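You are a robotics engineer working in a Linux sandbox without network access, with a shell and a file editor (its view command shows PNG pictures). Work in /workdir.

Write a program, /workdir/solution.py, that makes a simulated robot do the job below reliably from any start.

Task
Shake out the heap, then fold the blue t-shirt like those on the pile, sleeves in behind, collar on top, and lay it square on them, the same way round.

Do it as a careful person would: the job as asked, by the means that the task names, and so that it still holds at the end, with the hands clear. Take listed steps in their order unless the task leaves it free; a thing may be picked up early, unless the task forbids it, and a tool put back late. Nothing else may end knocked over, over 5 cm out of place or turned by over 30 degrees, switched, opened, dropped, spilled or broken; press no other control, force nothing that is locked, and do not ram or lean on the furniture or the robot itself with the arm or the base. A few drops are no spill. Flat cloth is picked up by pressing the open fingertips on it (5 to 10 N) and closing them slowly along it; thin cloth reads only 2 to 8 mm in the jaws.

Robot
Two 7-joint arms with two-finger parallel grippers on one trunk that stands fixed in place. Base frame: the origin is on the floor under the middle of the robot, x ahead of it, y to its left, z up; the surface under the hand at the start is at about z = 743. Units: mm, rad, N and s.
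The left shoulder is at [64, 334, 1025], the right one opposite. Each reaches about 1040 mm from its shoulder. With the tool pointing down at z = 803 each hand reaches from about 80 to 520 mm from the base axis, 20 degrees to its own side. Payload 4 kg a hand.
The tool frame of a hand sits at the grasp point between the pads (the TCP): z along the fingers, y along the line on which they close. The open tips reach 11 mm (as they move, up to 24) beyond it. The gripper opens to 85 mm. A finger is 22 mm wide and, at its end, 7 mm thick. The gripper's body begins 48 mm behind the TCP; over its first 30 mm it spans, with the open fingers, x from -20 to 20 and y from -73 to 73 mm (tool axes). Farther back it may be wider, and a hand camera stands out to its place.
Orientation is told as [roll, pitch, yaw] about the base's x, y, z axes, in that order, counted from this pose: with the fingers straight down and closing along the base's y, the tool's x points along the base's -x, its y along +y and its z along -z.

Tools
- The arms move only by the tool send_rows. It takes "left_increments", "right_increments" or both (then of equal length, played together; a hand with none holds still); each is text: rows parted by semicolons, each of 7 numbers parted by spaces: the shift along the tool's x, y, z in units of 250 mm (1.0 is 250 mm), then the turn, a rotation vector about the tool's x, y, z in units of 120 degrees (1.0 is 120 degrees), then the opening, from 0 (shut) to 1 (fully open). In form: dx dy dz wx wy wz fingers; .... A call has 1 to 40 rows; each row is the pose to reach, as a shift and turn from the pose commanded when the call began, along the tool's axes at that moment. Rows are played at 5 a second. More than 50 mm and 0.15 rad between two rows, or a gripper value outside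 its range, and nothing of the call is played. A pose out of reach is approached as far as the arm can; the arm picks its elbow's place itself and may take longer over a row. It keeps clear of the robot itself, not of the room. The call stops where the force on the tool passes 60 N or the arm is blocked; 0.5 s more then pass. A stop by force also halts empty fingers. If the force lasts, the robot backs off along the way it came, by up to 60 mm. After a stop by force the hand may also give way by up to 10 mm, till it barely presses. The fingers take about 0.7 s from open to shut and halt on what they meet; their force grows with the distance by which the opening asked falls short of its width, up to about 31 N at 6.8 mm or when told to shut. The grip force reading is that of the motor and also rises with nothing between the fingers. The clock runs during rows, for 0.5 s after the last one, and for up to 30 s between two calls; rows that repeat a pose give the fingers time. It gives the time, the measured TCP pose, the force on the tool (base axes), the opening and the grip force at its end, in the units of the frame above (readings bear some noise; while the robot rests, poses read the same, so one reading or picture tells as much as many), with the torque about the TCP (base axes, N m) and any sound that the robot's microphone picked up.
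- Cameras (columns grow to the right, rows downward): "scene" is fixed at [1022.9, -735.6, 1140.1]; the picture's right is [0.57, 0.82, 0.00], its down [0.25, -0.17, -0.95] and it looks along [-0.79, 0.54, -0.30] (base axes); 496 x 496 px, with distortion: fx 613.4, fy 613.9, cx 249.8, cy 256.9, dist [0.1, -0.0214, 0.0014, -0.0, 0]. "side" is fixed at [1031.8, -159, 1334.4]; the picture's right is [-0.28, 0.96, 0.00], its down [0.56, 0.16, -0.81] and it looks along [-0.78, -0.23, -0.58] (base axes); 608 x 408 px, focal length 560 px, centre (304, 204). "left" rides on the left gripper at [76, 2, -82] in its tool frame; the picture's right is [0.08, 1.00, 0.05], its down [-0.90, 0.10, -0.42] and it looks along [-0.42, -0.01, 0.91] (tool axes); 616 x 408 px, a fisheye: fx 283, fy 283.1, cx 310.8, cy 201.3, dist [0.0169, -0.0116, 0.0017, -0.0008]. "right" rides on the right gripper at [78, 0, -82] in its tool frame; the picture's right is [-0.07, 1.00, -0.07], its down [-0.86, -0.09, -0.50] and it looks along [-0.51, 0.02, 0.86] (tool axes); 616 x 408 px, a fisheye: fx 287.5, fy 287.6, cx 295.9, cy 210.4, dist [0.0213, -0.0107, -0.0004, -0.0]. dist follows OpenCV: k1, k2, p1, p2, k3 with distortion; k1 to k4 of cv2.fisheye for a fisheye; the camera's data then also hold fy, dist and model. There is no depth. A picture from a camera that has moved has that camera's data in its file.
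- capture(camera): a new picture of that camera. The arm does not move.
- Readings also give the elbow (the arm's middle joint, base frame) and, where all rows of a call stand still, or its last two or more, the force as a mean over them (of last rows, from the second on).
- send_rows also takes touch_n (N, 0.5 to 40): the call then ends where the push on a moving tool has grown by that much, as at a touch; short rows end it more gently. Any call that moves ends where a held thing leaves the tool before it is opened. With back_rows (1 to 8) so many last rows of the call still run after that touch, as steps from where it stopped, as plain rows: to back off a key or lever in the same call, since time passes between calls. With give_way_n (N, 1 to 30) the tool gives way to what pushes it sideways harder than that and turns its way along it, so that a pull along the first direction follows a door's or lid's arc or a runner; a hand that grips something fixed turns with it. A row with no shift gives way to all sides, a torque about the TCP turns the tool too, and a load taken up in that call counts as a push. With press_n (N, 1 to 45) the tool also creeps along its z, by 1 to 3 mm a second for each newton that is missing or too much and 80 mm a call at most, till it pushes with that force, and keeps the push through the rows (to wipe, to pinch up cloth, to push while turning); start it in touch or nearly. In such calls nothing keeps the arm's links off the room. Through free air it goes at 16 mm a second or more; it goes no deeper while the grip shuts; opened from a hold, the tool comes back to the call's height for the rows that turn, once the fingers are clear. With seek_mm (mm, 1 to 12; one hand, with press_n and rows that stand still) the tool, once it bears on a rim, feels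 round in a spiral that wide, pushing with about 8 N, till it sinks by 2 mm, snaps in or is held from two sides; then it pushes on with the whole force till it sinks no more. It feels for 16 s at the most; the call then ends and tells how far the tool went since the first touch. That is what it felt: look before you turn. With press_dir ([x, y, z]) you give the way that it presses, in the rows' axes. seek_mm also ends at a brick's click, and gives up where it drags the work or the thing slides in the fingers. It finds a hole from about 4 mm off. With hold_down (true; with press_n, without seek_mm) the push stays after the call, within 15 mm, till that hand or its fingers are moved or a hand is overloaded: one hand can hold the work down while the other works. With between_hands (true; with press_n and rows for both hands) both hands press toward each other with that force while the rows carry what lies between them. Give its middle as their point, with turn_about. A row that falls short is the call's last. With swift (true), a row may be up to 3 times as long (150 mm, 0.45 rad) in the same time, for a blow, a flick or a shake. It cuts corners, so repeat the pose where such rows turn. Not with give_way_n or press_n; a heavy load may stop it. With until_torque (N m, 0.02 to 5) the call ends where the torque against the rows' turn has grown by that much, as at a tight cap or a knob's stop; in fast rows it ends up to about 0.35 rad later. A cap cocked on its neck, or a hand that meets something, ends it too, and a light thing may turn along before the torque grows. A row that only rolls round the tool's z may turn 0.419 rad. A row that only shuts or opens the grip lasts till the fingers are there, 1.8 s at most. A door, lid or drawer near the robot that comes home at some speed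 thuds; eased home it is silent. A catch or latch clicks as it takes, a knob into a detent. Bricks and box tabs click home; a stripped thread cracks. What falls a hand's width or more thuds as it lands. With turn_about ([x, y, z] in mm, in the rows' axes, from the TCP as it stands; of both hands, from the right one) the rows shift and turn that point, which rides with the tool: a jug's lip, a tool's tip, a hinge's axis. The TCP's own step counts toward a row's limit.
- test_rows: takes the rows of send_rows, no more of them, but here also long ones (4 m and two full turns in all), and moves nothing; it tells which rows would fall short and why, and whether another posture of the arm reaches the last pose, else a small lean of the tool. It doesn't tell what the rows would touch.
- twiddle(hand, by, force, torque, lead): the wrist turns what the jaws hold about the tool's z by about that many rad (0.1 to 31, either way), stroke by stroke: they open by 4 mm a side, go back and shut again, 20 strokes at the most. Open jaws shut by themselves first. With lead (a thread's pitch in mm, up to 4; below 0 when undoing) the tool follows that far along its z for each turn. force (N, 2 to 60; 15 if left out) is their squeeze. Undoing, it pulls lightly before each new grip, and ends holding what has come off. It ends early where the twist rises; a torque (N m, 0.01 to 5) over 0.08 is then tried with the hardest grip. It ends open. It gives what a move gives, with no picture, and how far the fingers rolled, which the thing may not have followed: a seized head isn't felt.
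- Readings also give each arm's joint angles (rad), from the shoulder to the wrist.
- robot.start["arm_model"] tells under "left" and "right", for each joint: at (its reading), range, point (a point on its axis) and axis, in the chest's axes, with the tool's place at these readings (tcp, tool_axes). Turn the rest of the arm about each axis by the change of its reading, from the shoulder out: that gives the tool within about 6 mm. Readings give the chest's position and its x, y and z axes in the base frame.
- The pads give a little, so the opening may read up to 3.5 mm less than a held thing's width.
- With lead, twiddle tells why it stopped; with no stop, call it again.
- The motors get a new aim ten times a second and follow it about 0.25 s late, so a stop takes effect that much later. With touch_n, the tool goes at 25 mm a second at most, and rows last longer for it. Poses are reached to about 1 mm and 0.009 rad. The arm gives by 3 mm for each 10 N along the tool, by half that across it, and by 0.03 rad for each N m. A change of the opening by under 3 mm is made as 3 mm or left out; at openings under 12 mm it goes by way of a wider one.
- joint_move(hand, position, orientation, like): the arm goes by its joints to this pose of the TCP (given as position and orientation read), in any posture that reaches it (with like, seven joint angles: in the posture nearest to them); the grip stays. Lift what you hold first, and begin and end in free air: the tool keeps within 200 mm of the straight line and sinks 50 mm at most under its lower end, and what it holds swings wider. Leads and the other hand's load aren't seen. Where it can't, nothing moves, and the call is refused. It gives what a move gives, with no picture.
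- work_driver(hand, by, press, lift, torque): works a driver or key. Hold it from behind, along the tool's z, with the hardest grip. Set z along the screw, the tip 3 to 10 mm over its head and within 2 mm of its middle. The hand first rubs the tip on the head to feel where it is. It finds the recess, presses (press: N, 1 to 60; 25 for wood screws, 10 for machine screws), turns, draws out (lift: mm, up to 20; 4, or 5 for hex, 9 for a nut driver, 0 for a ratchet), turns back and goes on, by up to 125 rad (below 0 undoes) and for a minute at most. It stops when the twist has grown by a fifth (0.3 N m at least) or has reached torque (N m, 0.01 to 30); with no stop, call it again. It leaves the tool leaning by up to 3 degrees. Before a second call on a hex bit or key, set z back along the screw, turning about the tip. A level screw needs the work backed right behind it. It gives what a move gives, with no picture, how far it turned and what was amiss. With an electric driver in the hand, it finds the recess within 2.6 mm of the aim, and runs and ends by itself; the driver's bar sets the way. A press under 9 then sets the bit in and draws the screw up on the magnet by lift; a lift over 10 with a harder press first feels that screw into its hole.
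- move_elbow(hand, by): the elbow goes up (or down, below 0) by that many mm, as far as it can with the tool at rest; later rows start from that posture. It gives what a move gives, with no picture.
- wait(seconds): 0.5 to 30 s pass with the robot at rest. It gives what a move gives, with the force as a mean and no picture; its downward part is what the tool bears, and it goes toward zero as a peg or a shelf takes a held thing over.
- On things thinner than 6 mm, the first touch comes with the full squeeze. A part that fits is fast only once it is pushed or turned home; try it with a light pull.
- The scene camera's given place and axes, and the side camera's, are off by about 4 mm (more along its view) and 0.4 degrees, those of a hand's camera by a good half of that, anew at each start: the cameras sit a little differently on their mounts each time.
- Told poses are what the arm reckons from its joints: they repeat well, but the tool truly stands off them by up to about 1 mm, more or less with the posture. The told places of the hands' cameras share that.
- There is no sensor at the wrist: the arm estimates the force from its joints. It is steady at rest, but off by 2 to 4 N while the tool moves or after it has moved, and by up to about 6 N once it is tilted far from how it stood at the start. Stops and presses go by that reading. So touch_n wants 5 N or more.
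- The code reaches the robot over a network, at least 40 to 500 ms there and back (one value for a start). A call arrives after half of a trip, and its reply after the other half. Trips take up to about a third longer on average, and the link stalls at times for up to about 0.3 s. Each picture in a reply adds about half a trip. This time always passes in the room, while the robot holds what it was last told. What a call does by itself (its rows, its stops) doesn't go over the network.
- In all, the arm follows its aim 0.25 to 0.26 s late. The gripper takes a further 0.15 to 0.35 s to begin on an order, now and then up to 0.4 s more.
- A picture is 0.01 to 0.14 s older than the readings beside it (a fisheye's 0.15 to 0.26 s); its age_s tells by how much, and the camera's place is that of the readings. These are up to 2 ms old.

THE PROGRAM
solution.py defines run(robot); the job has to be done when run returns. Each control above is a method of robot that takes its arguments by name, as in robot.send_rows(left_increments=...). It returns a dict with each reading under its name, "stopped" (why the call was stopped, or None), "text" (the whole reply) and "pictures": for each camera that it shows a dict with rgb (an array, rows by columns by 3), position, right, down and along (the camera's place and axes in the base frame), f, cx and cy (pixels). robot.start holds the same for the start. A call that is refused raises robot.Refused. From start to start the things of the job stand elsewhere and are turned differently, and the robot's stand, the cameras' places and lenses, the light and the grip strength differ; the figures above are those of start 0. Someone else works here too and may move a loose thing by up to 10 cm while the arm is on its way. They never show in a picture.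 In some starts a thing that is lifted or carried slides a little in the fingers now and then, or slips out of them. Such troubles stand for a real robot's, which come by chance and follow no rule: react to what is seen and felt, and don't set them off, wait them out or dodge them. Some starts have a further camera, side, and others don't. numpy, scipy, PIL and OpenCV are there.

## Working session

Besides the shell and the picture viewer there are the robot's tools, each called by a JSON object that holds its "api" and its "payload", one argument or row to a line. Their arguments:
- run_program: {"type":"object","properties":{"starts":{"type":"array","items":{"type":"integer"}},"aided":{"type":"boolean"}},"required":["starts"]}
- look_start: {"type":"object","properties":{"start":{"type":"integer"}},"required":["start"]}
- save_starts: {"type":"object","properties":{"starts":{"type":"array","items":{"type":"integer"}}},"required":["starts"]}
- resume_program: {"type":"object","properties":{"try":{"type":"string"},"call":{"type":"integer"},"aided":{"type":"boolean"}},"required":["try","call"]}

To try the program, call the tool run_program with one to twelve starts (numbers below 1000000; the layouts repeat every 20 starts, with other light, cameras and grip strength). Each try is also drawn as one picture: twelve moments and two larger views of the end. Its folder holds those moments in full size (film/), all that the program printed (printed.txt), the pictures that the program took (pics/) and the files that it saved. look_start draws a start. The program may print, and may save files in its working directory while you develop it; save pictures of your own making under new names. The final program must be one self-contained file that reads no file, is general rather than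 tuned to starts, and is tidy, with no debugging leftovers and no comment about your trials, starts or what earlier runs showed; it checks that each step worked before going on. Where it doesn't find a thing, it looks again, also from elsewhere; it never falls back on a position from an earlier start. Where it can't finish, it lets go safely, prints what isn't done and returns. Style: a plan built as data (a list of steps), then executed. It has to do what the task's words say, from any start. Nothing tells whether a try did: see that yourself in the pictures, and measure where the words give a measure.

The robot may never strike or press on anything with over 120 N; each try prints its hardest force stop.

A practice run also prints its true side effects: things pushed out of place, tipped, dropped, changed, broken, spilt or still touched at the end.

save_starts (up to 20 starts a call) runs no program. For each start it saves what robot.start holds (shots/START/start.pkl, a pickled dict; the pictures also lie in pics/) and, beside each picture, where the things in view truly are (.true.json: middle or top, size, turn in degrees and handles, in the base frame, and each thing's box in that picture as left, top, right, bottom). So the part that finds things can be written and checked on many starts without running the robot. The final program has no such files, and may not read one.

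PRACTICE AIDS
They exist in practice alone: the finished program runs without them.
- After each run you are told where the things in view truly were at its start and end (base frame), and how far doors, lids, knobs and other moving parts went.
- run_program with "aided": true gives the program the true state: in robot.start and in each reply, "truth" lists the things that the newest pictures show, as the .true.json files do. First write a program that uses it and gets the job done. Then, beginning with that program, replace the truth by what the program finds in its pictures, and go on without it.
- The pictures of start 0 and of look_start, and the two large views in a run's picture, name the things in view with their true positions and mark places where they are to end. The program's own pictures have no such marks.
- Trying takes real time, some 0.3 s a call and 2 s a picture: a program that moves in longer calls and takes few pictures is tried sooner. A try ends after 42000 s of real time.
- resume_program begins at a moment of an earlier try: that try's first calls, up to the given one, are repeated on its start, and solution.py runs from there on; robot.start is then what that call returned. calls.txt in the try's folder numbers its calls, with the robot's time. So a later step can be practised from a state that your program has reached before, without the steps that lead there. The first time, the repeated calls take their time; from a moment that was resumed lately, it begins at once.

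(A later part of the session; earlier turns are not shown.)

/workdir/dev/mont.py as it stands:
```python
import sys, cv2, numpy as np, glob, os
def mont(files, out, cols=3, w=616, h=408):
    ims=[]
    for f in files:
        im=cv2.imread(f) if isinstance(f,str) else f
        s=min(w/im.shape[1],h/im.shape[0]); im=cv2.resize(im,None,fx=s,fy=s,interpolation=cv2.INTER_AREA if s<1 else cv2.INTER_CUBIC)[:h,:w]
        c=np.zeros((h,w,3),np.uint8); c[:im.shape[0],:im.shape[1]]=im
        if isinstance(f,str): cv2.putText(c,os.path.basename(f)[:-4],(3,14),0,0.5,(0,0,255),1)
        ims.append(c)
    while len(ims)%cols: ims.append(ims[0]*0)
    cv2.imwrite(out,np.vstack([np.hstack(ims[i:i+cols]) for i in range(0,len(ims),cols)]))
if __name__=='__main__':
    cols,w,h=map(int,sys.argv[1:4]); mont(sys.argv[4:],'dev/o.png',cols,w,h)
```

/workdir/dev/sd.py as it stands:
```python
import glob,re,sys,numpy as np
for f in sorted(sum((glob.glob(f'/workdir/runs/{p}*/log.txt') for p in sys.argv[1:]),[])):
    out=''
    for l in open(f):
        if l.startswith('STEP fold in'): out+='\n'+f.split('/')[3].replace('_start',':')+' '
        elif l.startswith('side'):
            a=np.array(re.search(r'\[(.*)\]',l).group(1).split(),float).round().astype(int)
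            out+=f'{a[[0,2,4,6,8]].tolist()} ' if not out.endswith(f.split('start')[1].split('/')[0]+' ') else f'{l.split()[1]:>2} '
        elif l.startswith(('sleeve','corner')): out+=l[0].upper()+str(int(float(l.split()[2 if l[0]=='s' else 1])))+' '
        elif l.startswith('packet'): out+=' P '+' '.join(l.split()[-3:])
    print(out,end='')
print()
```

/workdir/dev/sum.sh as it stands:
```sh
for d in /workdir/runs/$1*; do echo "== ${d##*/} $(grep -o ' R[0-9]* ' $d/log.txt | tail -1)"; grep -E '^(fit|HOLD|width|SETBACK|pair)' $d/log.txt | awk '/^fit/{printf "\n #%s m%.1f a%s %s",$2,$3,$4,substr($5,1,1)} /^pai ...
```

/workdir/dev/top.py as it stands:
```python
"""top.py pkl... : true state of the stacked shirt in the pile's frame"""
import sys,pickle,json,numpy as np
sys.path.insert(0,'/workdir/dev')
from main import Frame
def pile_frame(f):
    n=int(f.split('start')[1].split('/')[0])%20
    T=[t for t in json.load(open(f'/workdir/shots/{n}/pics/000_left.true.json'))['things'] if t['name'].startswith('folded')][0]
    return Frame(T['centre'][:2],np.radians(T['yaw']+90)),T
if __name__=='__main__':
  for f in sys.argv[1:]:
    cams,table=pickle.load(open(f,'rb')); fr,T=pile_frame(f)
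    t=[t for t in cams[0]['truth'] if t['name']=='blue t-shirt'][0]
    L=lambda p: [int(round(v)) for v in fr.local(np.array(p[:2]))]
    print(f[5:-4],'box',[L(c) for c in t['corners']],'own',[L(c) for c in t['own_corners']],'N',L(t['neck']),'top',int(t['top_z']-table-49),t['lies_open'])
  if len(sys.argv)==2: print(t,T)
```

```bash
cd /workdir; sh dev/sum.sh 036; python3 dev/sd.py 036; for d in runs/036*; do echo $d $(grep -E '^(motif|overhang)' $d/log.txt); done; python3 dev/top.py runs/036*/top*.pkl; python3 dev/tv.py 6 320 runs/036*/top*.pkl
```

```text
== 036_start106  R4087 
 #4 m21.9 a0.34 F >/0 f10 w384 #5 m20.5 a0.44 T >/1 f58 w331 #6 m18.5 a0.67 F >/2 f14 w314 #7 m15.1 a0.65 F >1/3 f59 w293 #8 m5.7 a0.94 F >4/4 f-49 w328 #9 m4.6 a0.96 F >0/5 f-77 w251 #10 m4.1 a0.96 F
== 036_start111  R6273 
 #4 m23.3 a0.30 F >/0 f27 w428 #5 m24.1 a0.56 T >trail/ f27 #6 m26.2 a0.35 T >/0 f38 w480 #7 m20.6 a0.53 T >/1 f91 w260 #8 m8.5 a0.80 T >0/2 f31 !cloth #9 m7.8 a0.83 T >0/0 f26 w252 !fingers #10 m23.3 a0.32 T >/0 f23 w501 #11 m22.0 a0.45 F >/1 f67 w350 #12 m10.9 a0.84 F >3/2 f72 w358 #13 m4.7 a0.93 T >1/3 f-47 w285 #14 m6.7 a0.88 T >0/4 f29 w251 #15 m9.9 a0.84 F >1/5 f26 w273 #16 m8.3 a0.84 T >0/6 f15 w251 #17 m10.3 a0.81 F >1/7 f22 w292 #18 m8.3 a0.83 T >0/8 f23 w251 #19 m10.7 a0.82 F >2/9 f26 w251 #20 m11.0 a0.83 F >2/10 f28 w251 #21 m10.4 a0.86 F >2/11 f28 w255 #22 m8.6 a0.89 F >0/12 f28 w252 #23 m5.8 a0.92 F >0/13 f34 w252 #24 m4.8 a0.95 F !pile
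== 036_start121  R3664 
 #4 m22.4 a0.29 T >/0 f41 w429 #5 m22.9 a0.52 T >/1 f79 w315 #6 m16.0 a0.73 F >3/2 f84 w330 #7 m7.7 a0.92 T >1/3 f-52 w243 #8 m4.8 a0.92 T >0/4 f26 w251 #9 m4.5 a0.92 F >0/5 f27 w251 #10 m4.5 a0.93 F
== 036_start124  R4969 
 #4 m22.4 a0.30 F >/0 f14 w401 #5 m21.3 a0.53 T >/1 f107 w267 #6 m9.3 a0.82 F >3/2 f120 w267 #7 m9.5 a0.76 T >1/3 f-58 w275 #8 m8.0 a0.82 T >0/4 f15 w255 #9 m11.9 a0.72 F >1/5 f16 w268 #10 m16.7 a0.67 T >/6 f-47 w258 #11 m17.2 a0.69 T >/7 f-61 w332 #12 m22.8 a0.63 T >/8 f112 w330 #13 m9.8 a0.86 F >2/9 f-82 w251 #14 m5.6 a0.91 F >0/10 f30 w251 #15 m4.1 a0.96 F
== 036_start125  R5598 
 #4 m21.4 a0.30 F >/0 f8 w402 #5 m19.6 a0.32 F >/1 f47 w342 #6 m17.1 a0.68 F >/2 f104 w263 #7 m21.5 a0.70 T >/3 f-23 w363 #8 m16.9 a0.60 T >/4 f102 w266 #9 m19.0 a0.67 T >trail/ f102 #10 m25.2 a0.39 T >/0 f27 w497 #11 m11.9 a0.72 F >1/1 f25 w306 #12 m7.0 a0.84 T >0/2 f23 w251 #13 m7.3 a0.88 F >0/3 f31 w253 #14 m6.7 a0.89 F >1/4 f23 w295 #15 m6.9 a0.88 T >0/5 f25 w252 #16 m7.4 a0.89 F >0/6 f30 w251 #17 m5.8 a0.92 F >0/7 f26 w251 #18 m5.2 a0.94 F
== 036_start128  R7595 
 #4 m21.5 a0.32 T >/0 f26 w458 #5 m26.3 a0.49 T >/1 f58 w359 #6 m7.2 a0.92 F >3/2 f49 w365 #7 m9.1 a0.83 T >1/3 f-37 w301 #8 m5.2 a0.96 T >0/4 f27 w251 #9 m5.0 a0.91 F >0/5 f29 w251 #10 m4.1 a0.95 F !pile #20 m25.1 a0.28 T >/0 f53 w404 #21 m24.4 a0.47 T >/1 f-89 w259 #22 m10.7 a0.73 T >1/2 f25 w232 #23 m10.0 a0.76 T >1/3 f29 w234 #24 m10.8 a0.75 T >1/4 f32 w246 #25 m8.8 a0.79 T >0/5 f19 !fingers #26 m24.5 a0.26 F >trail/ f19 #27 m22.8 a0.31 F >/0 f36 w413 #28 m21.6 a0.32 F >/1 f39 w420 #29 m19.7 a0.74 T >/2 f105 w301 #30 m10.6 a0.75 F >1/3 f40 w290 #31 m6.2 a0.87 T >0/4 f26 w251 #32 m5.5 a0.91 F >0/5 f22 w252 #33 m5.1 a0.92 F !pile
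== 036_start129  R8636 
 #4 m23.6 a0.28 T >/0 f33 w443 #5 m22.5 a0.52 T >/1 f-91 w223 #6 m14.0 a0.61 F >/2 f26 w238 #7 m13.2 a0.66 F >4/3 f-41 w254 #8 m8.7 a0.85 F >0/4 f-74 w251 #9 m4.6 a0.91 F >0/5 f26 w251 #10 m4.8 a0.93 F !pile #19 m24.5 a0.29 T >/0 f57 w416 #20 m22.4 a0.51 F >/1 f81 w206 #21 m10.6 a0.68 F >4/2 f-63 w364 #22 m14.4 a0.66 F >2/3 f-66 w251 #23 m9.5 a0.72 F >1/4 f23 w237 #24 m13.1 a0.71 T >1/5 f20 w233 #25 m12.4 a0.71 T >2/6 f41 !cloth #26 m12.7 a0.71 T >1/0 f32 w255 #27 m9.9 a0.78 T >1/1 f30 w273 #28 m8.5 a0.83 T >0/2 f40 w251 #29 m7.0 a0.87 F >0/3 f27 w251 #30 m5.6 a0.90 F >0/4 f29 w251 #31 m5.0 a0.91 F !others #38 m27.1 a0.23 F >/0 f38 w326 #39 m24.3 a0.32 F >/1 f55 w340 #40 m15.5 a0.65 F >1/2 f38 w316 #41 m9.5 a0.78 F >4/3 f-41 w346 #42 m7.8 a0.83 F >0/4 f-74 w251 #43 m4.0 a0.93 F !pile
== 036_start130  R6107 
 #4 m23.3 a0.33 F >/0 f25 w423 #5 m23.3 a0.55 T >/1 f64 w272 #6 m13.9 a0.75 F >3/2 f73 w349 #7 m5.1 a0.95 T >1/3 f-59 w291 #8 m5.0 a0.92 T >0/4 f28 w251 #9 m4.8 a0.94 F >0/5 f32 w251 #10 m4.1 a0.97 F !pile #19 m27.3 a0.30 T >/0 f38 w450 #20 m24.2 a0.51 T >trail/ f38 #21 m22.4 a0.36 F >/0 f25 w420 #22 m12.2 a0.70 F >3/1 f42 w365 #23 m8.4 a0.85 T >1/2 f-43 w280 #24 m6.6 a0.89 T >0/3 f27 w251 #25 m4.3 a0.93 F >0/4 f28 w251 #26 m4.0 a0.94 F
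== 036_start132  R6165 
 #4 m23.5 a0.32 T >/0 f47 w413 #5 m18.4 a0.57 T >/1 f64 w352 #6 m18.5 a0.69 F >/2 f-19 w358 #7 m18.1 a0.55 F >/3 f18 w263 #8 m7.2 a0.87 F >4/4 f-41 w288 #9 m8.5 a0.84 F >0/5 f-71 w251 #10 m3.2 a0.98 F !pile #18 m28.1 a0.33 T >/0 f52 w453 #19 m20.8 a0.54 T >/1 f97 w257 #20 m9.3 a0.81 F >4/2 f-61 w353 #21 m4.6 a0.88 F >0/3 f-61 w251 #22 m4.3 a0.92 F >0/4 f27 w251 #23 m3.7 a0.94 F
== 036_start136  R5107 
 #4 m22.8 a0.34 F >/0 f33 w438 #5 m22.8 a0.55 T >/1 f55 w359 #6 m4.7 a0.94 F >3/2 f57 w350 #7 m4.8 a0.94 T >1/3 f-54 w283 #8 m5.5 a0.88 T >0/4 f26 w251 #9 m8.4 a0.86 F >1/5 f24 w303 #10 m4.8 a0.91 T >0/6 f26 w251 #11 m9.5 a0.82 F >1/7 f27 w301 #12 m4.5 a0.93 T >0/8 f25 w251 #13 m8.7 a0.84 F >1/9 f28 w308 #14 m4.8 a0.99 T >0/10 f25 w251 #15 m8.4 a0.83 F >2/11 f26 w252 #16 m3.3 a0.98 F !pile
== 036_start137  R5402 
 #4 m23.4 a0.38 T >/0 f48 w450 #5 m20.1 a0.55 T >/1 f78 w315 #6 m16.3 a0.74 F >/2 f80 w349 #7 m6.2 a0.93 T >1/3 f-59 w293 #8 m4.2 a0.92 T >0/4 f26 w251 #9 m4.2 a0.92 F >0/5 f26 w251 #10 m3.7 a0.94 F !pile #18 m23.4 a0.35 T >/0 f47 w462 #19 m22.5 a0.50 T >/1 f89 w288 #20 m3.9 a0.94 F >4/2 f-54 w343 #21 m7.1 a0.89 F >0/3 f-83 w251 #22 m4.3 a0.98 F !pile
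== 036_start138  R3591 
 #4 m21.4 a0.30 F >/0 f25 w418 #5 m24.2 a0.41 F >/1 f92 w247 #6 m14.8 a0.66 T >1/2 f22 w271 #7 m7.2 a0.88 T >0/3 f33 w251 #8 m6.1 a0.90 F >0/4 f21 w251 #9 m4.8 a0.92 F

036:106 -1 S97 [101, 123, 80, 76, 87] C73 [54, 70, 80, 80, 88] 
036:106  1 S142 [109, 124, 72, 85, 94] C75 [79, 85, 90, 100, 106]  P 186.49 209.57 0.89
036:111 -1 S157 [82, 83, 84, 84, 92] 
036:111  1 S85 [142, 151, 129, 103, 104] C92 [77, 77, 78, 93, 109] S26 [87, 84, 83, 84, 80]  P 186.37 210.36 0.93
036:121 -1 S92 [126, 132, 100, 79, 93] C77 [64, 73, 79, 81, 88] 
036:121  1 S127 [153, 140, 109, 100, 98] C79 [79, 82, 89, 98, 102]  P 184.20 208.72 0.93
036:124 -1 S104 [83, 146, 111, 75, 91] C85 [72, 72, 72, 80, 90] 
036:124  1 S150 [126, 115, 96, 88, 96] C53 [66, 73, 86, 90, 96]  P 192.02 213.32 0.88
036:125 -1 S107 [126, 130, 89, 76, 89] C76 [72, 69, 80, 80, 91] 
036:125  1 S103 [148, 140, 117, 105, 103] C76 [72, 86, 92, 100, 110]  P 191.84 219.06 0.91
036:128 -1 S112 [120, 124, 83, 82, 91] C69 [74, 79, 86, 86, 89] 
036:128  1 S95 [152, 127, 114, 105, 100] C80 [65, 67, 76, 98, 114] S29 [72, 76, 86, 89, 93]  P 187.20 218.43 0.90
036:128 -1 S128 -1 
036:128  1 S87 [124, 136, 102, 96, 98] C77 [64, 74, 81, 89, 98]  P 192.76 221.81 0.90
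036:129 -1 S97 [68, 146, 112, 71, 86] C83 [81, 73, 67, 76, 86] 
036:129  1 S123 [57, 135, 106, 83, 91] C73 [52, 71, 86, 90, 96]  P 179.04 212.82 0.88
036:129 -1 S102 [113, 132, 96, 82, 85] C71 [70, 68, 81, 84, 84] 
036:129  1 S123 [134, 127, 97, 94, 94] C61 [83, 85, 85, 89, 95]  P 181.70 204.39 0.92
036:129 -1 S98 [132, 128, 86, 78, 91] C78 [65, 74, 78, 81, 91] 
036:129  1 S129  1 C77 [76, 79, 91, 103, 114] S26 [87, 87, 88, 92, 86]  P 182.82 208.83 0.91
036:130 -1 S118 [103, 144, 109, 74, 87] C85 [75, 73, 67, 75, 85] 
036:130  1 S128 [117, 108, 102, 97, 98] C44 [70, 82, 96, 99, 97]  P 178.25 217.91 0.90
036:130 -1 S121 [110, 121, 80, 85, 92] C64 [65, 78, 83, 84, 91] 
036:130  1 S109 [146, 126, 106, 99, 97] C72 [77, 85, 89, 94, 96]  P 182.84 213.04 0.93
036:132 -1 S137 [99, 96, 95, 91, 93] 
036:132  1 S159 [109, 101, 93, 96, 101] C36 [76, 84, 90, 96, 99]  P 199.94 226.90 0.87
036:132 -1 S149 [66, 69, 72, 79, 85] 
036:132  1 S69 [116, 154, 133, 110, 113] C93 [73, 82, 87, 120, 166] S61 [75, 85, 98, 104, 118] S32 [81, 86, 92, 96, 99]  P 187.48 227.24 0.83
036:136 -1 S151 [116, 103, 101, 96, 95] C42 [74, 79, 90, 95, 97] 
036:136  1 S134 [116, 107, 99, 92, 92] C43 [80, 88, 100, 102, 109]  P 194.75 212.06 0.91
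036:137 -1 S116 [94, 90, 91, 90, 91] 
036:137  1 S125 [116, 110, 106, 98, 97] C43 [80, 91, 99, 101, 104]  P 192.05 219.01 0.89
036:137 -1 S126 [87, 84, 87, 90, 99] 
036:137  1 S157 [83, 80, 77, 83, 91]  P 183.45 217.56 0.93
036:138 -1 S118 [109, 126, 80, 84, 92] C71 [76, 82, 84, 87, 93] 
036:138  1 S98 [157, 145, 116, 101, 100] C84 [68, 76, 81, 90, 106]  P 194.32 211.66 0.91
runs/036_start106 overhang [1.1 4.6 1.9 0.4] motif [ 6.9 -18.9] [ 4.1 -2.4] -0.74 12.06 overhang [17.8 3.4 7.4 3. ]
runs/036_start111 overhang [3.8 5. 2.6 2.2] motif [ -7. -21.8] [ 2.6 -8.7] -1.79 15.90 overhang [25.8 6.3 18.3 14.6]
runs/036_start121 overhang [2.1 5.8 3. 2.4] motif [ 9.6 -18.6] [ 8.6 -7.8] -3.98 14.74 overhang [14.4 6.8 10.5 14.7]
runs/036_start124 overhang [2.3 6.3 3.1 3.5] motif [ 0. -6.2] [3.1 4. ] 0.37 11.22 overhang [13.6 17.5 8.6 6.6]
runs/036_start125 overhang [2.4 5.4 1.2 0.9] motif [0.7 7.9] [-0.2 4. ] -0.50 9.11 overhang [10.9 11.5 12.9 2.6]
runs/036_start128 overhang [3. 6. 2.9 2.1] motif [14.3 -0.5] [-3.3 5.9] 4.23 18.41 overhang [20.3 21.9 17.2 1.4] motif [-0.5 9.7] [1.5 4.1] -4.41 17.94 overhang [13.6 15.1 25.2 6.3]
runs/036_start129 overhang [2.7 4.8 3.1 2.1] motif [ 1.5 -2.1] [1.2 6. ] 3.47 11.53 overhang [ 7.4 25.3 0.6 1.6] motif [10.3 -5.7] [2.4 2.4] 4.27 15.24 overhang [20.5 18.4 2.2 3.8]
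runs/036_start130 overhang [2. 5.6 0.4 1.8] motif [ 19.1 -17. ] [ 8.9 -2.3] -1.87 11.21 overhang [20.1 5.8 2. 8.7] motif [ 1.9 -20.5] [-2.2 -8. ] 0.18 7.75 overhang [11.2 5.4 11.9 12.3]
runs/036_start132 overhang [1.4 6.1 1.4 1.9] motif [ -3.5 -22.5] [ 9.9 -8.2] -2.12 16.75 overhang [26.4 4.8 1.9 10.4] motif [ 14.8 -27. ] [11.8 -8.4] -1.02 16.14 overhang [17.4 5.4 1. 11.9]
runs/036_start136 overhang [3.1 6.4 4.8 1.6] motif [ 8.7 -1.7] [-5. -3.6] 2.17 13.41 overhang [10.2 6.5 20.5 10.1]
runs/036_start137 overhang [4.4 7.4 3.8 2.4] motif [ 4.7 -21. ] [ -7.3 -11.9] -1.15 17.50 overhang [ 8.9 5.6 26.8 18.8] motif [ -7.7 -11. ] [8.3 1.2] -5.85 11.85 overhang [20.2 15.9 9.6 9.4]
runs/036_start138 overhang [2.2 6.4 2.7 1.8] motif [ 6.9 -9.7] [ 3.7 -7.3] -0.83 12.92 overhang [14.6 6.3 10.2 9.8]
036_start106/top16 box [[-62, -110], [-97, 72], [99, 95], [95, -105]] own [[38, 92], [-48, 92], [28, 60], [41, -22]] N [3, 97] top 37 0.27
036_start111/top30 box [[-91, -113], [-105, 80], [108, 89], [81, -111]] own [[114, 83], [-21, 78], [-65, 32], [-33, 31]] N [-7, 90] top 32 0.29
036_start121/top16 box [[84, -112], [-77, -120], [-87, 77], [100, 77]] own [[49, 86], [-21, 61], [-16, 0], [24, -2]] N [1, 86] top 36 0.27
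036_start124/top21 box [[-70, -106], [-95, 104], [104, 99], [80, -110]] own [[62, 81], [-10, 75], [39, 53], [65, 59]] N [3, 114] top 32 0.29
036_start125/top24 box [[82, -105], [-79, -109], [-102, 100], [98, 104]] own [[54, 84], [-40, 71], [-35, 6], [67, 51]] N [2, 107] top 31 0.29
036_start128/top17 box [[75, -111], [-75, -102], [-93, 109], [105, 97]] own [[59, 93], [7, 68], [-46, 65], [25, 25]] N [20, 110] top 38 0.3
036_start128/top38 box [[89, -98], [-77, -112], [-111, 92], [105, 101]] own [[82, 70], [-26, 56], [-26, 16], [-2, 56]] N [-14, 111] top 38 0.31
036_start129/top16 box [[61, -107], [-77, -106], [-83, 112], [94, 99]] own [[41, 81], [-12, 56], [-5, 62], [50, 34]] N [15, 120] top 37 0.27
036_start129/top50 box [[85, -106], [-81, -102], [-92, 100], [111, 94]] own [[79, 85], [-9, 76], [5, 41], [79, 25]] N [15, 112] top 35 0.29
036_start130/top16 box [[-79, -111], [-86, 93], [98, 97], [84, -107]] own [[73, 94], [-74, 91], [-17, 20], [34, 18]] N [9, 97] top 37 0.28
036_start130/top32 box [[-70, -117], [-96, 69], [91, 78], [90, -110]] own [[68, 86], [-18, 71], [-42, 6], [25, 19]] N [-7, 83] top 36 0.26
036_start132/top15 box [[89, -115], [-92, -102], [-86, 83], [114, 70]] own [[107, 71], [-52, 90], [39, 29], [-19, -14]] N [0, 91] top 43 0.28
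036_start132/top30 box [[90, -116], [-78, -104], [-83, 82], [98, 88]] own [[60, 76], [-45, 71], [-17, 15], [-22, 5]] N [26, 96] top 41 0.27
036_start136/top22 box [[-99, -107], [-99, 88], [98, 90], [88, -113]] own [[32, 65], [-91, 64], [12, 34], [-42, 28]] N [3, 98] top 33 0.3
036_start137/top15 box [[-90, -121], [-90, 73], [97, 68], [87, -122]] own [[66, 82], [-93, 50], [-33, 30], [5, -9]] N [1, 85] top 41 0.28
036_start137/top26 box [[-80, -113], [-97, 84], [87, 107], [82, -111]] own [[69, 76], [-25, 78], [49, 33], [-1, 28]] N [-19, 101] top 33 0.29
036_start138/top15 box [[92, -108], [-81, -107], [-93, 82], [100, 89]] own [[61, 83], [-27, 71], [-38, 3], [33, 21]] N [2, 89] top 39 0.28
```

View /workdir/dev/o.png

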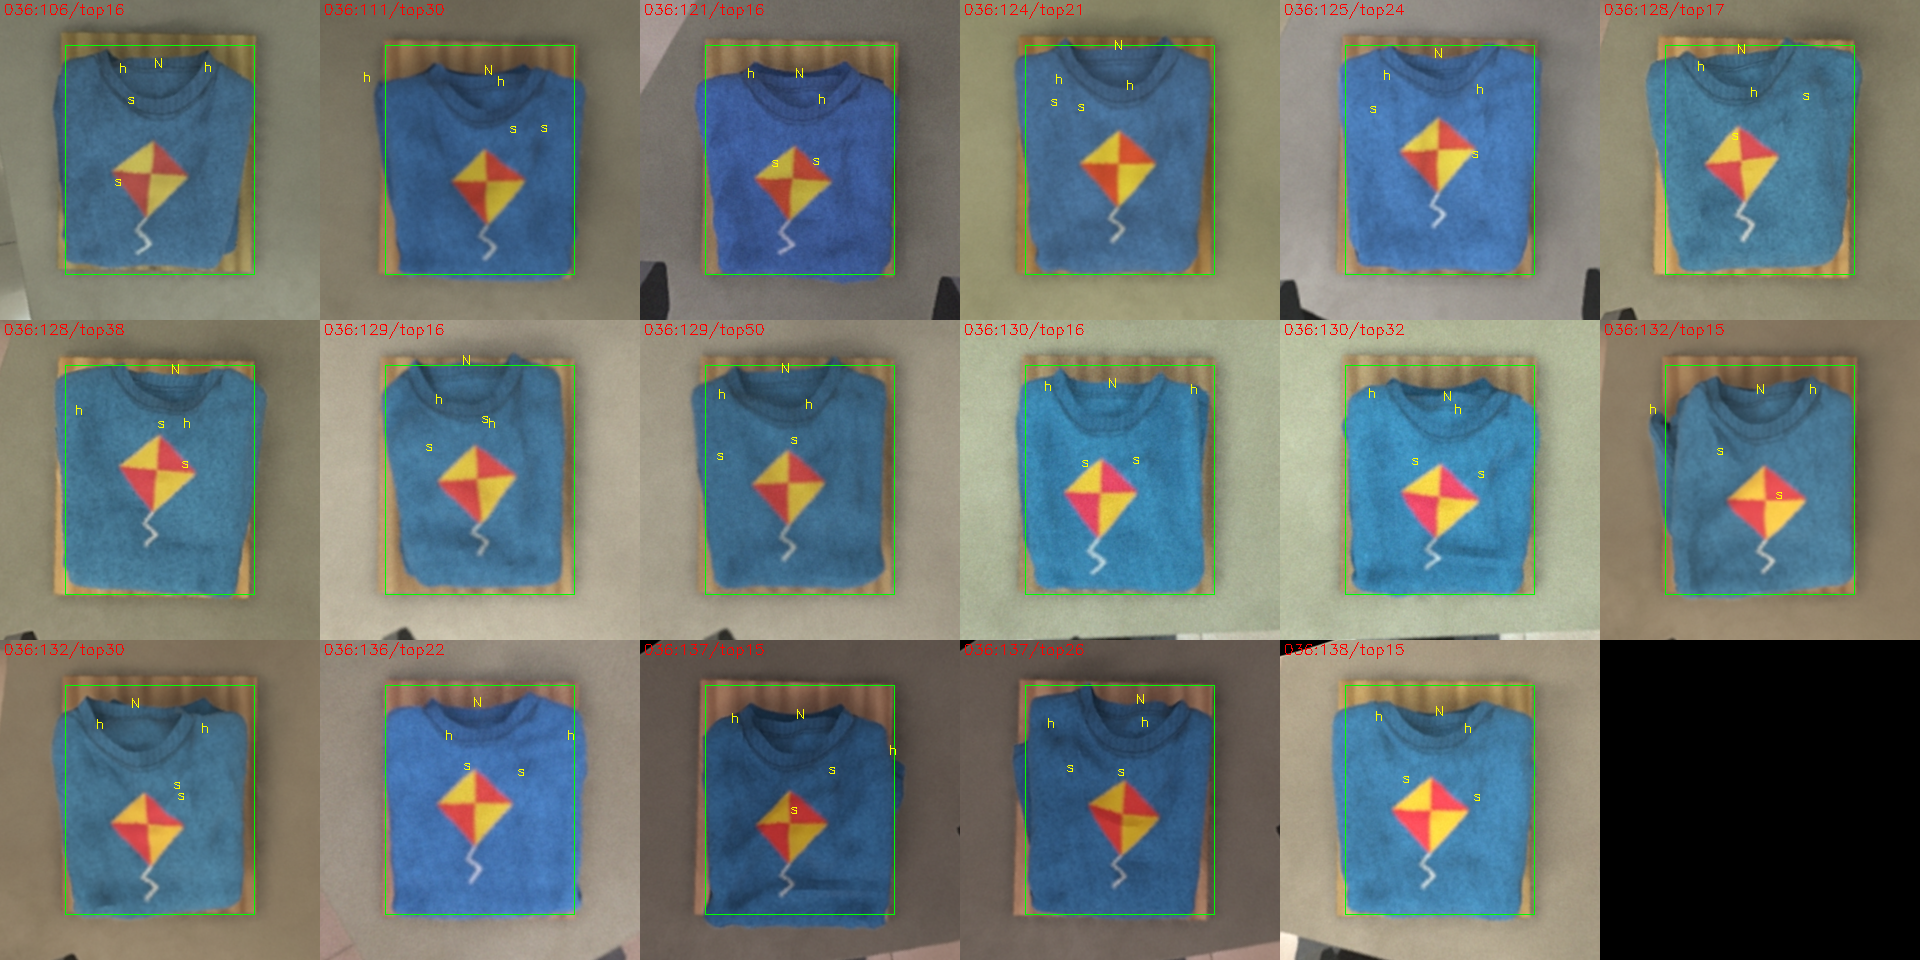

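```bash
cd /workdir; cat > dev/ln.py <<'EOF'
import glob,re,sys,numpy as np
for f in sorted(sum((glob.glob(f'/workdir/runs/{p}*/log.txt') for p in sys.argv[1:]),[])):
    L=open(f).read().split('\n'); tr=[]
    for i,l in enumerate(L):
        if l.startswith(' truth map'): tr.append(np.array(eval(re.search(r'\[\[.*\]\]',l).group(0))))
        if l.startswith('STEP fold in the first'): flat=tr[-1]
        if l.startswith('STEP fold the hem'): strip=tr[-1]
        if l.startswith('packet'): W,Ln=map(float,l.split()[-3:-1]); pk=tr[-1]
        if l.startswith('  T '):
            a=np.array(eval(re.search(r'\[\[.*\]\]',l).group(0)))
            if 'hem' in l: hem=a
            if 'above' in l: ab=a
            if 'laid' in l:
                ax=np.array([np.cos(.5),np.sin(.5),0])
                print(f.split('/')[3][-3:],'flat',((flat[:2]-flat[4])@ax).round(),'strip',((strip[:2]-strip[4])@ax).round(),'neckmove',round((strip[4]-flat[4])@ax),round((pk[4]-strip[4])@ax),'| L',round(Ln),'n2f',round(Ln/2-hem[4,1]),'h2f',(Ln/2-hem[:2,1]).round(),'| hang n',ab[5,2]-ab[4,2],'h',ab[5,2]-ab[:2,2],'| laid n',a[4,1]-a[5,1],'h',a[:2,1]-a[5,1],'nz',a[4,2])
EOF
python3 dev/ln.py 035 036; python3 dev/pk.py 6 320 runs/036_start{106,121,124,125,130,137,138}
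```

```text
100 flat [403. 414.] strip [415. 401.] neckmove -1 -2 | L 209 n2f 196 h2f [212. 179.] | hang n 184 h [179 171] | laid n 170 h [168 148] nz 2
102 flat [425. 408.] strip [409. 393.] neckmove -1 -14 | L 212 n2f 206 h2f [199. 186.] | hang n 184 h [169 155] | laid n 171 h [150 131] nz 7
103 flat [400. 404.] strip [399. 398.] neckmove 11 -19 | L 226 n2f 211 h2f [194. 199.] | hang n 196 h [160 163] | laid n 186 h [143 146] nz -5
107 flat [422. 398.] strip [416. 389.] neckmove 0 -20 | L 211 n2f 199 h2f [209. 196.] | hang n 193 h [174 158] | laid n 186 h [142 147] nz 0
113 flat [432. 410.] strip [415. 402.] neckmove 1 -2 | L 216 n2f 199 h2f [208. 204.] | hang n 185 h [180 175] | laid n 180 h [169 167] nz 5
114 flat [420. 413.] strip [420. 410.] neckmove -3 -23 | L 213 n2f 207 h2f [206. 200.] | hang n 192 h [175 170] | laid n 181 h [164 151] nz 1
115 flat [433. 405.] strip [410. 407.] neckmove 1 5 | L 218 n2f 203 h2f [218. 221.] | hang n 187 h [183 192] | laid n 176 h [171 183] nz 9
119 flat [415. 413.] strip [426. 409.] neckmove -1 -8 | L 219 n2f 211 h2f [222. 202.] | hang n 194 h [188 174] | laid n 188 h [170 164] nz 0
106 flat [419. 415.] strip [402. 403.] neckmove 15 9 | L 210 n2f 199 h2f [197. 211.] | hang n 184 h [179 186] | laid n 175 h [166 168] nz 11
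111 flat [403. 411.] strip [410. 396.] neckmove -10 8 | L 210 n2f 198 h2f [213. 197.] | hang n 180 h [171 169] | laid n 175 h [163 158] nz 4
121 flat [426. 401.] strip [410. 402.] neckmove -3 -6 | L 209 n2f 200 h2f [197. 188.] | hang n 184 h [180 158] | laid n 175 h [169 142] nz 2
124 flat [416. 404.] strip [397. 393.] neckmove -3 3 | L 213 n2f 207 h2f [186. 186.] | hang n 202 h [169 160] | laid n 195 h [158 150] nz -4
125 flat [416. 396.] strip [403. 393.] neckmove 9 4 | L 219 n2f 207 h2f [204. 187.] | hang n 193 h [171 163] | laid n 188 h [161 150] nz 5
128 flat [417. 408.] strip [405. 391.] neckmove -5 1 | L 218 n2f 208 h2f [194. 149.] | hang n 198 h [179 156] | laid n 189 h [171 145] nz 3
128 flat [398. 399.] strip [394. 382.] neckmove 0 3 | L 222 n2f 212 h2f [194. 179.] | hang n 202 h [161 155] | laid n 195 h [150 136] nz -2
129 flat [417. 395.] strip [400. 394.] neckmove -5 -2 | L 213 n2f 207 h2f [189. 167.] | hang n 208 h [172 155] | laid n 197 h [156 133] nz -2
129 flat [418. 412.] strip [393. 380.] neckmove 5 -1 | L 209 n2f 204 h2f [203. 187.] | hang n 200 h [175 164] | laid n 192 h [162 151] nz 0
130 flat [427. 407.] strip [397. 403.] neckmove 0 0 | L 218 n2f 207 h2f [197. 201.] | hang n 190 h [179 179] | laid n 183 h [171 166] nz 5
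130 flat [405. 403.] strip [398. 397.] neckmove 3 6 | L 213 n2f 195 h2f [204. 198.] | hang n 180 h [176 165] | laid n 167 h [163 150] nz 6
132 flat [429. 404.] strip [423. 401.] neckmove -1 5 | L 227 n2f 203 h2f [198. 224.] | hang n 185 h [163 188] | laid n 170 h [150 163] nz 4
132 flat [428. 406.] strip [414. 394.] neckmove -8 -12 | L 227 n2f 201 h2f [191. 205.] | hang n 196 h [162 177] | laid n 181 h [151 147] nz 5
136 flat [400. 421.] strip [396. 400.] neckmove 19 -6 | L 212 n2f 200 h2f [175. 187.] | hang n 196 h [159 164] | laid n 190 h [144 141] nz 5
137 flat [405. 411.] strip [415. 400.] neckmove 0 -6 | L 219 n2f 217 h2f [224. 197.] | hang n 197 h [188 171] | laid n 186 h [179 149] nz 5
137 flat [414. 417.] strip [398. 408.] neckmove 0 -13 | L 218 n2f 211 h2f [200. 186.] | hang n 200 h [170 165] | laid n 190 h [157 160] nz 4
138 flat [401. 414.] strip [398. 385.] neckmove 1 4 | L 212 n2f 199 h2f [202. 183.] | hang n 184 h [176 161] | laid n 178 h [162 148] nz 5
```

View /workdir/dev/o.png

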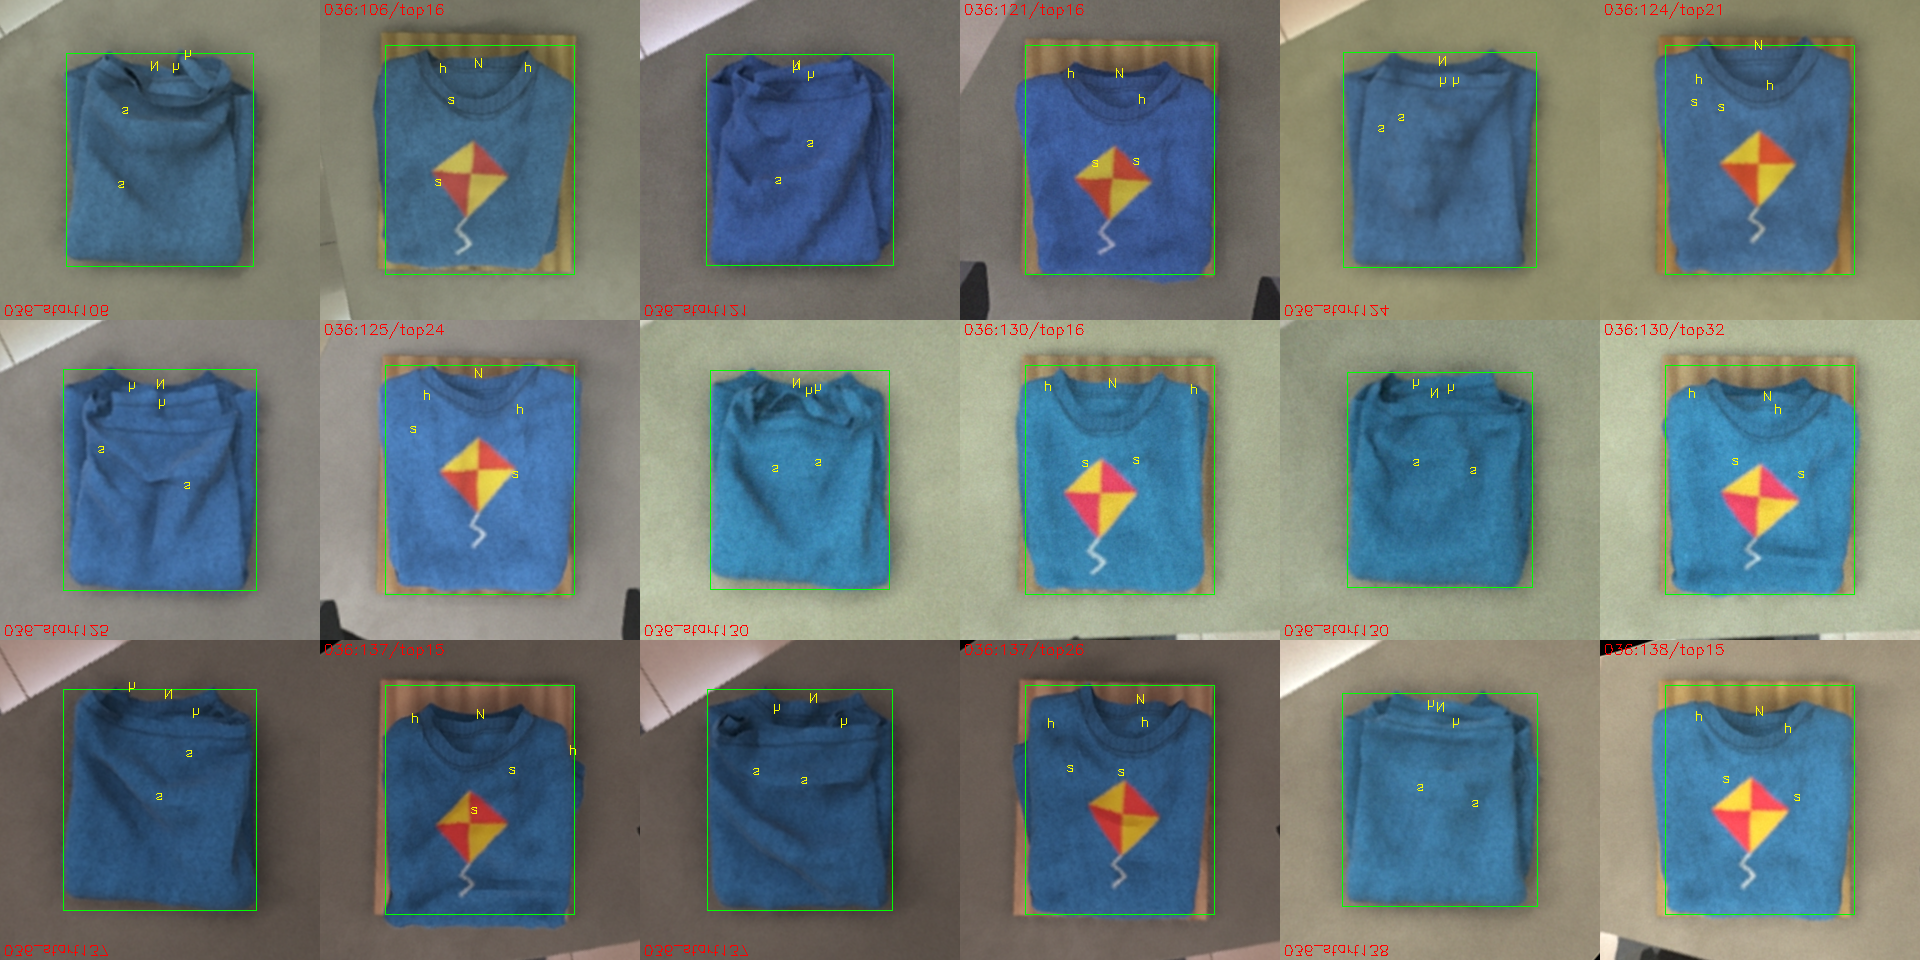

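```bash
cd /workdir; grep -h '^pull' runs/036_start{106,111,136}/log.txt | awk '{ if ($2<p || $2>p+17) printf "\n g%s ", $NF; printf "%d:%.1f ", $2,$3; p=$2}'; echo; python3 dev/sl.py 036 | grep SLIP; grep -B3 -E '^fit (8|9) ' runs/036_start136/log.txt | cut -c1-200; grep -E '^table' runs/036_start136/log.txt; grep -E '^pile' runs/036_start136/log.txt | head -3; awk '$2>255 && $2<330' runs/036_start136/calls.txt | tr '\n' ';'
```

```text
 g19.70 356:0.5 363:0.7 370:0.9 377:1.6 384:2.5 
 g15.50 310:0.5 317:1.2 324:1.8 331:2.3 
 g4.60 284:0.0 300:1.1 307:1.5 314:2.6 
 g5.70 254:0.1 270:0.4 286:1.1 293:2.1 
 g20.20 328:2.1 
 g27.50 366:0.1 382:0.2 398:0.3 414:0.9 421:1.5 428:2.0 
 g28.30 418:-0.2 434:-0.2 450:0.0 466:0.8 473:1.3 480:1.9 
 g28.20 239:0.5 246:0.7 253:1.3 260:2.0 
 g8.60 427:0.0 443:0.2 459:0.6 466:0.7 473:1.0 480:0.9 487:1.6 494:1.5 501:2.4 
 g12.20 313:0.2 329:0.8 336:1.3 343:1.8 350:2.3 
 g27.90 247:0.5 254:0.3 270:0.3 286:0.3 302:0.8 309:0.8 316:0.6 323:1.1 330:1.0 337:1.0 344:1.4 351:1.3 358:1.9 
 g4.50 278:0.8 285:2.1 
 g27.60 259:0.8 266:1.3 273:2.1 285:1.2 292:2.1 
 g12.20 401:0.2 417:0.8 424:1.2 431:1.6 438:2.2 
 g10.20 324:0.6 331:1.2 338:1.4 345:0.6 352:1.1 359:2.0 
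 g23.80 322:0.9 329:1.4 336:1.4 343:1.5 350:2.0 
 g34.40 276:0.7 283:2.1 296:1.7 303:2.7 
 g33.60 294:1.7 301:2.8 
 g33.40 294:0.5 301:1.1 308:1.9 
11 0 2 244 ['2.9', '5.6'] 0.68  0.12 0.0/6.0 SLIP
11 0 0 245 ['4.5', '7.6'] 0.68  0.12 0.8/3.1 0.8/3.1 W252 0.0/3.1 SLIP
28 0 5 247 ['5.3', '6.3'] 0.48  0.00 2.0/6.7 2.0/0.0 SLIP
29 2 6 245 ['4.5', '5.7'] 0.28  0.00 0.0/3.1 SLIP
  288 R2254 l[464, 293, 1040] e0 F-0.6 w82.8 J0.7,1.3,0.2 r[520, -595, 1070] e1 F-0.6 w82.8 J0.3,1.1,0.1 
  291 R2256 l[464, 293, 1040] e1 F-0.3 w82.8 J0.7,1.3,0.2 r[748, -508, 1070] e1 F0.0 w82.8 J0.3,1.4,0.1 
 truth map 8 [[398, -446, 742], [522, -666, 769], [838, -510, 757], [661, -259, 741], [830, -364, 742]] 0.84 772.00
fit 8 5.52 0.88 True -153.42 -5.53 142.16 143.20 175.42
--
  326 R2518 l[464, 293, 1040] e1 F-0.8 w85.3 J0.8,1.4,0.2 r[428, -304, 1070] e2 F-1.4 w85.3 J0.0,1.0,0.0 
  329 R2521 l[464, 293, 1040] e1 F-1.1 w85.3 J0.8,1.4,0.2 r[485, -533, 1070] e1 F0.8 w85.3 J0.3,1.0,0.1 
 truth map 9 [[708, -206, 756], [829, -469, 745], [604, -596, 741], [410, -282, 741], [460, -482, 758]] 0.82 792.00
fit 9 8.43 0.86 False 22.84 -12.63 0.00 145.99 182.68
table 740.49 785.66 [ 354. -500.] 0.08
pile [544.5 -30.6] -24.69 175.70 214.17 786.39 [  2.7 -20.4]
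pile [544.4 -30.3] -24.95 176.02 213.34 786.41 [  2.3 -20. ]
pile [545.3 -29.7] -25.97 176.70 214.01 786.10 [  1.1 -20.3]
135 255.2 s send_rows;136 260.0 s send_rows;137 261.0 s send_rows;138 262.1 s send_rows;139 263.0 s send_rows;140 265.6 s send_rows;141 271.3 s send_rows;142 273.5 s send_rows;143 278.1 s send_rows;144 278.4 s capture;145 280.3 s send_rows;146 280.5 s capture;147 283.2 s send_rows;148 283.4 s capture;149 285.4 s send_rows;150 285.8 s capture;151 288.1 s send_rows;152 288.3 s capture;153 290.8 s send_rows;154 291.0 s capture;155 291.9 s test_rows;156 295.9 s send_rows;157 297.0 s move_elbow;158 298.0 s move_elbow;159 299.6 s send_rows;160 302.3 s send_rows;161 306.0 s send_rows;162 311.6 s send_rows;163 313.3 s send_rows;164 318.3 s send_rows;165 318.5 s capture;166 321.1 s send_rows;167 321.4 s capture;168 323.8 s send_rows;169 324.1 s capture;170 326.2 s send_rows;171 326.6 s capture;172 328.9 s send_rows;173 329.2 s capture;174 329.9 s test_rows;
```

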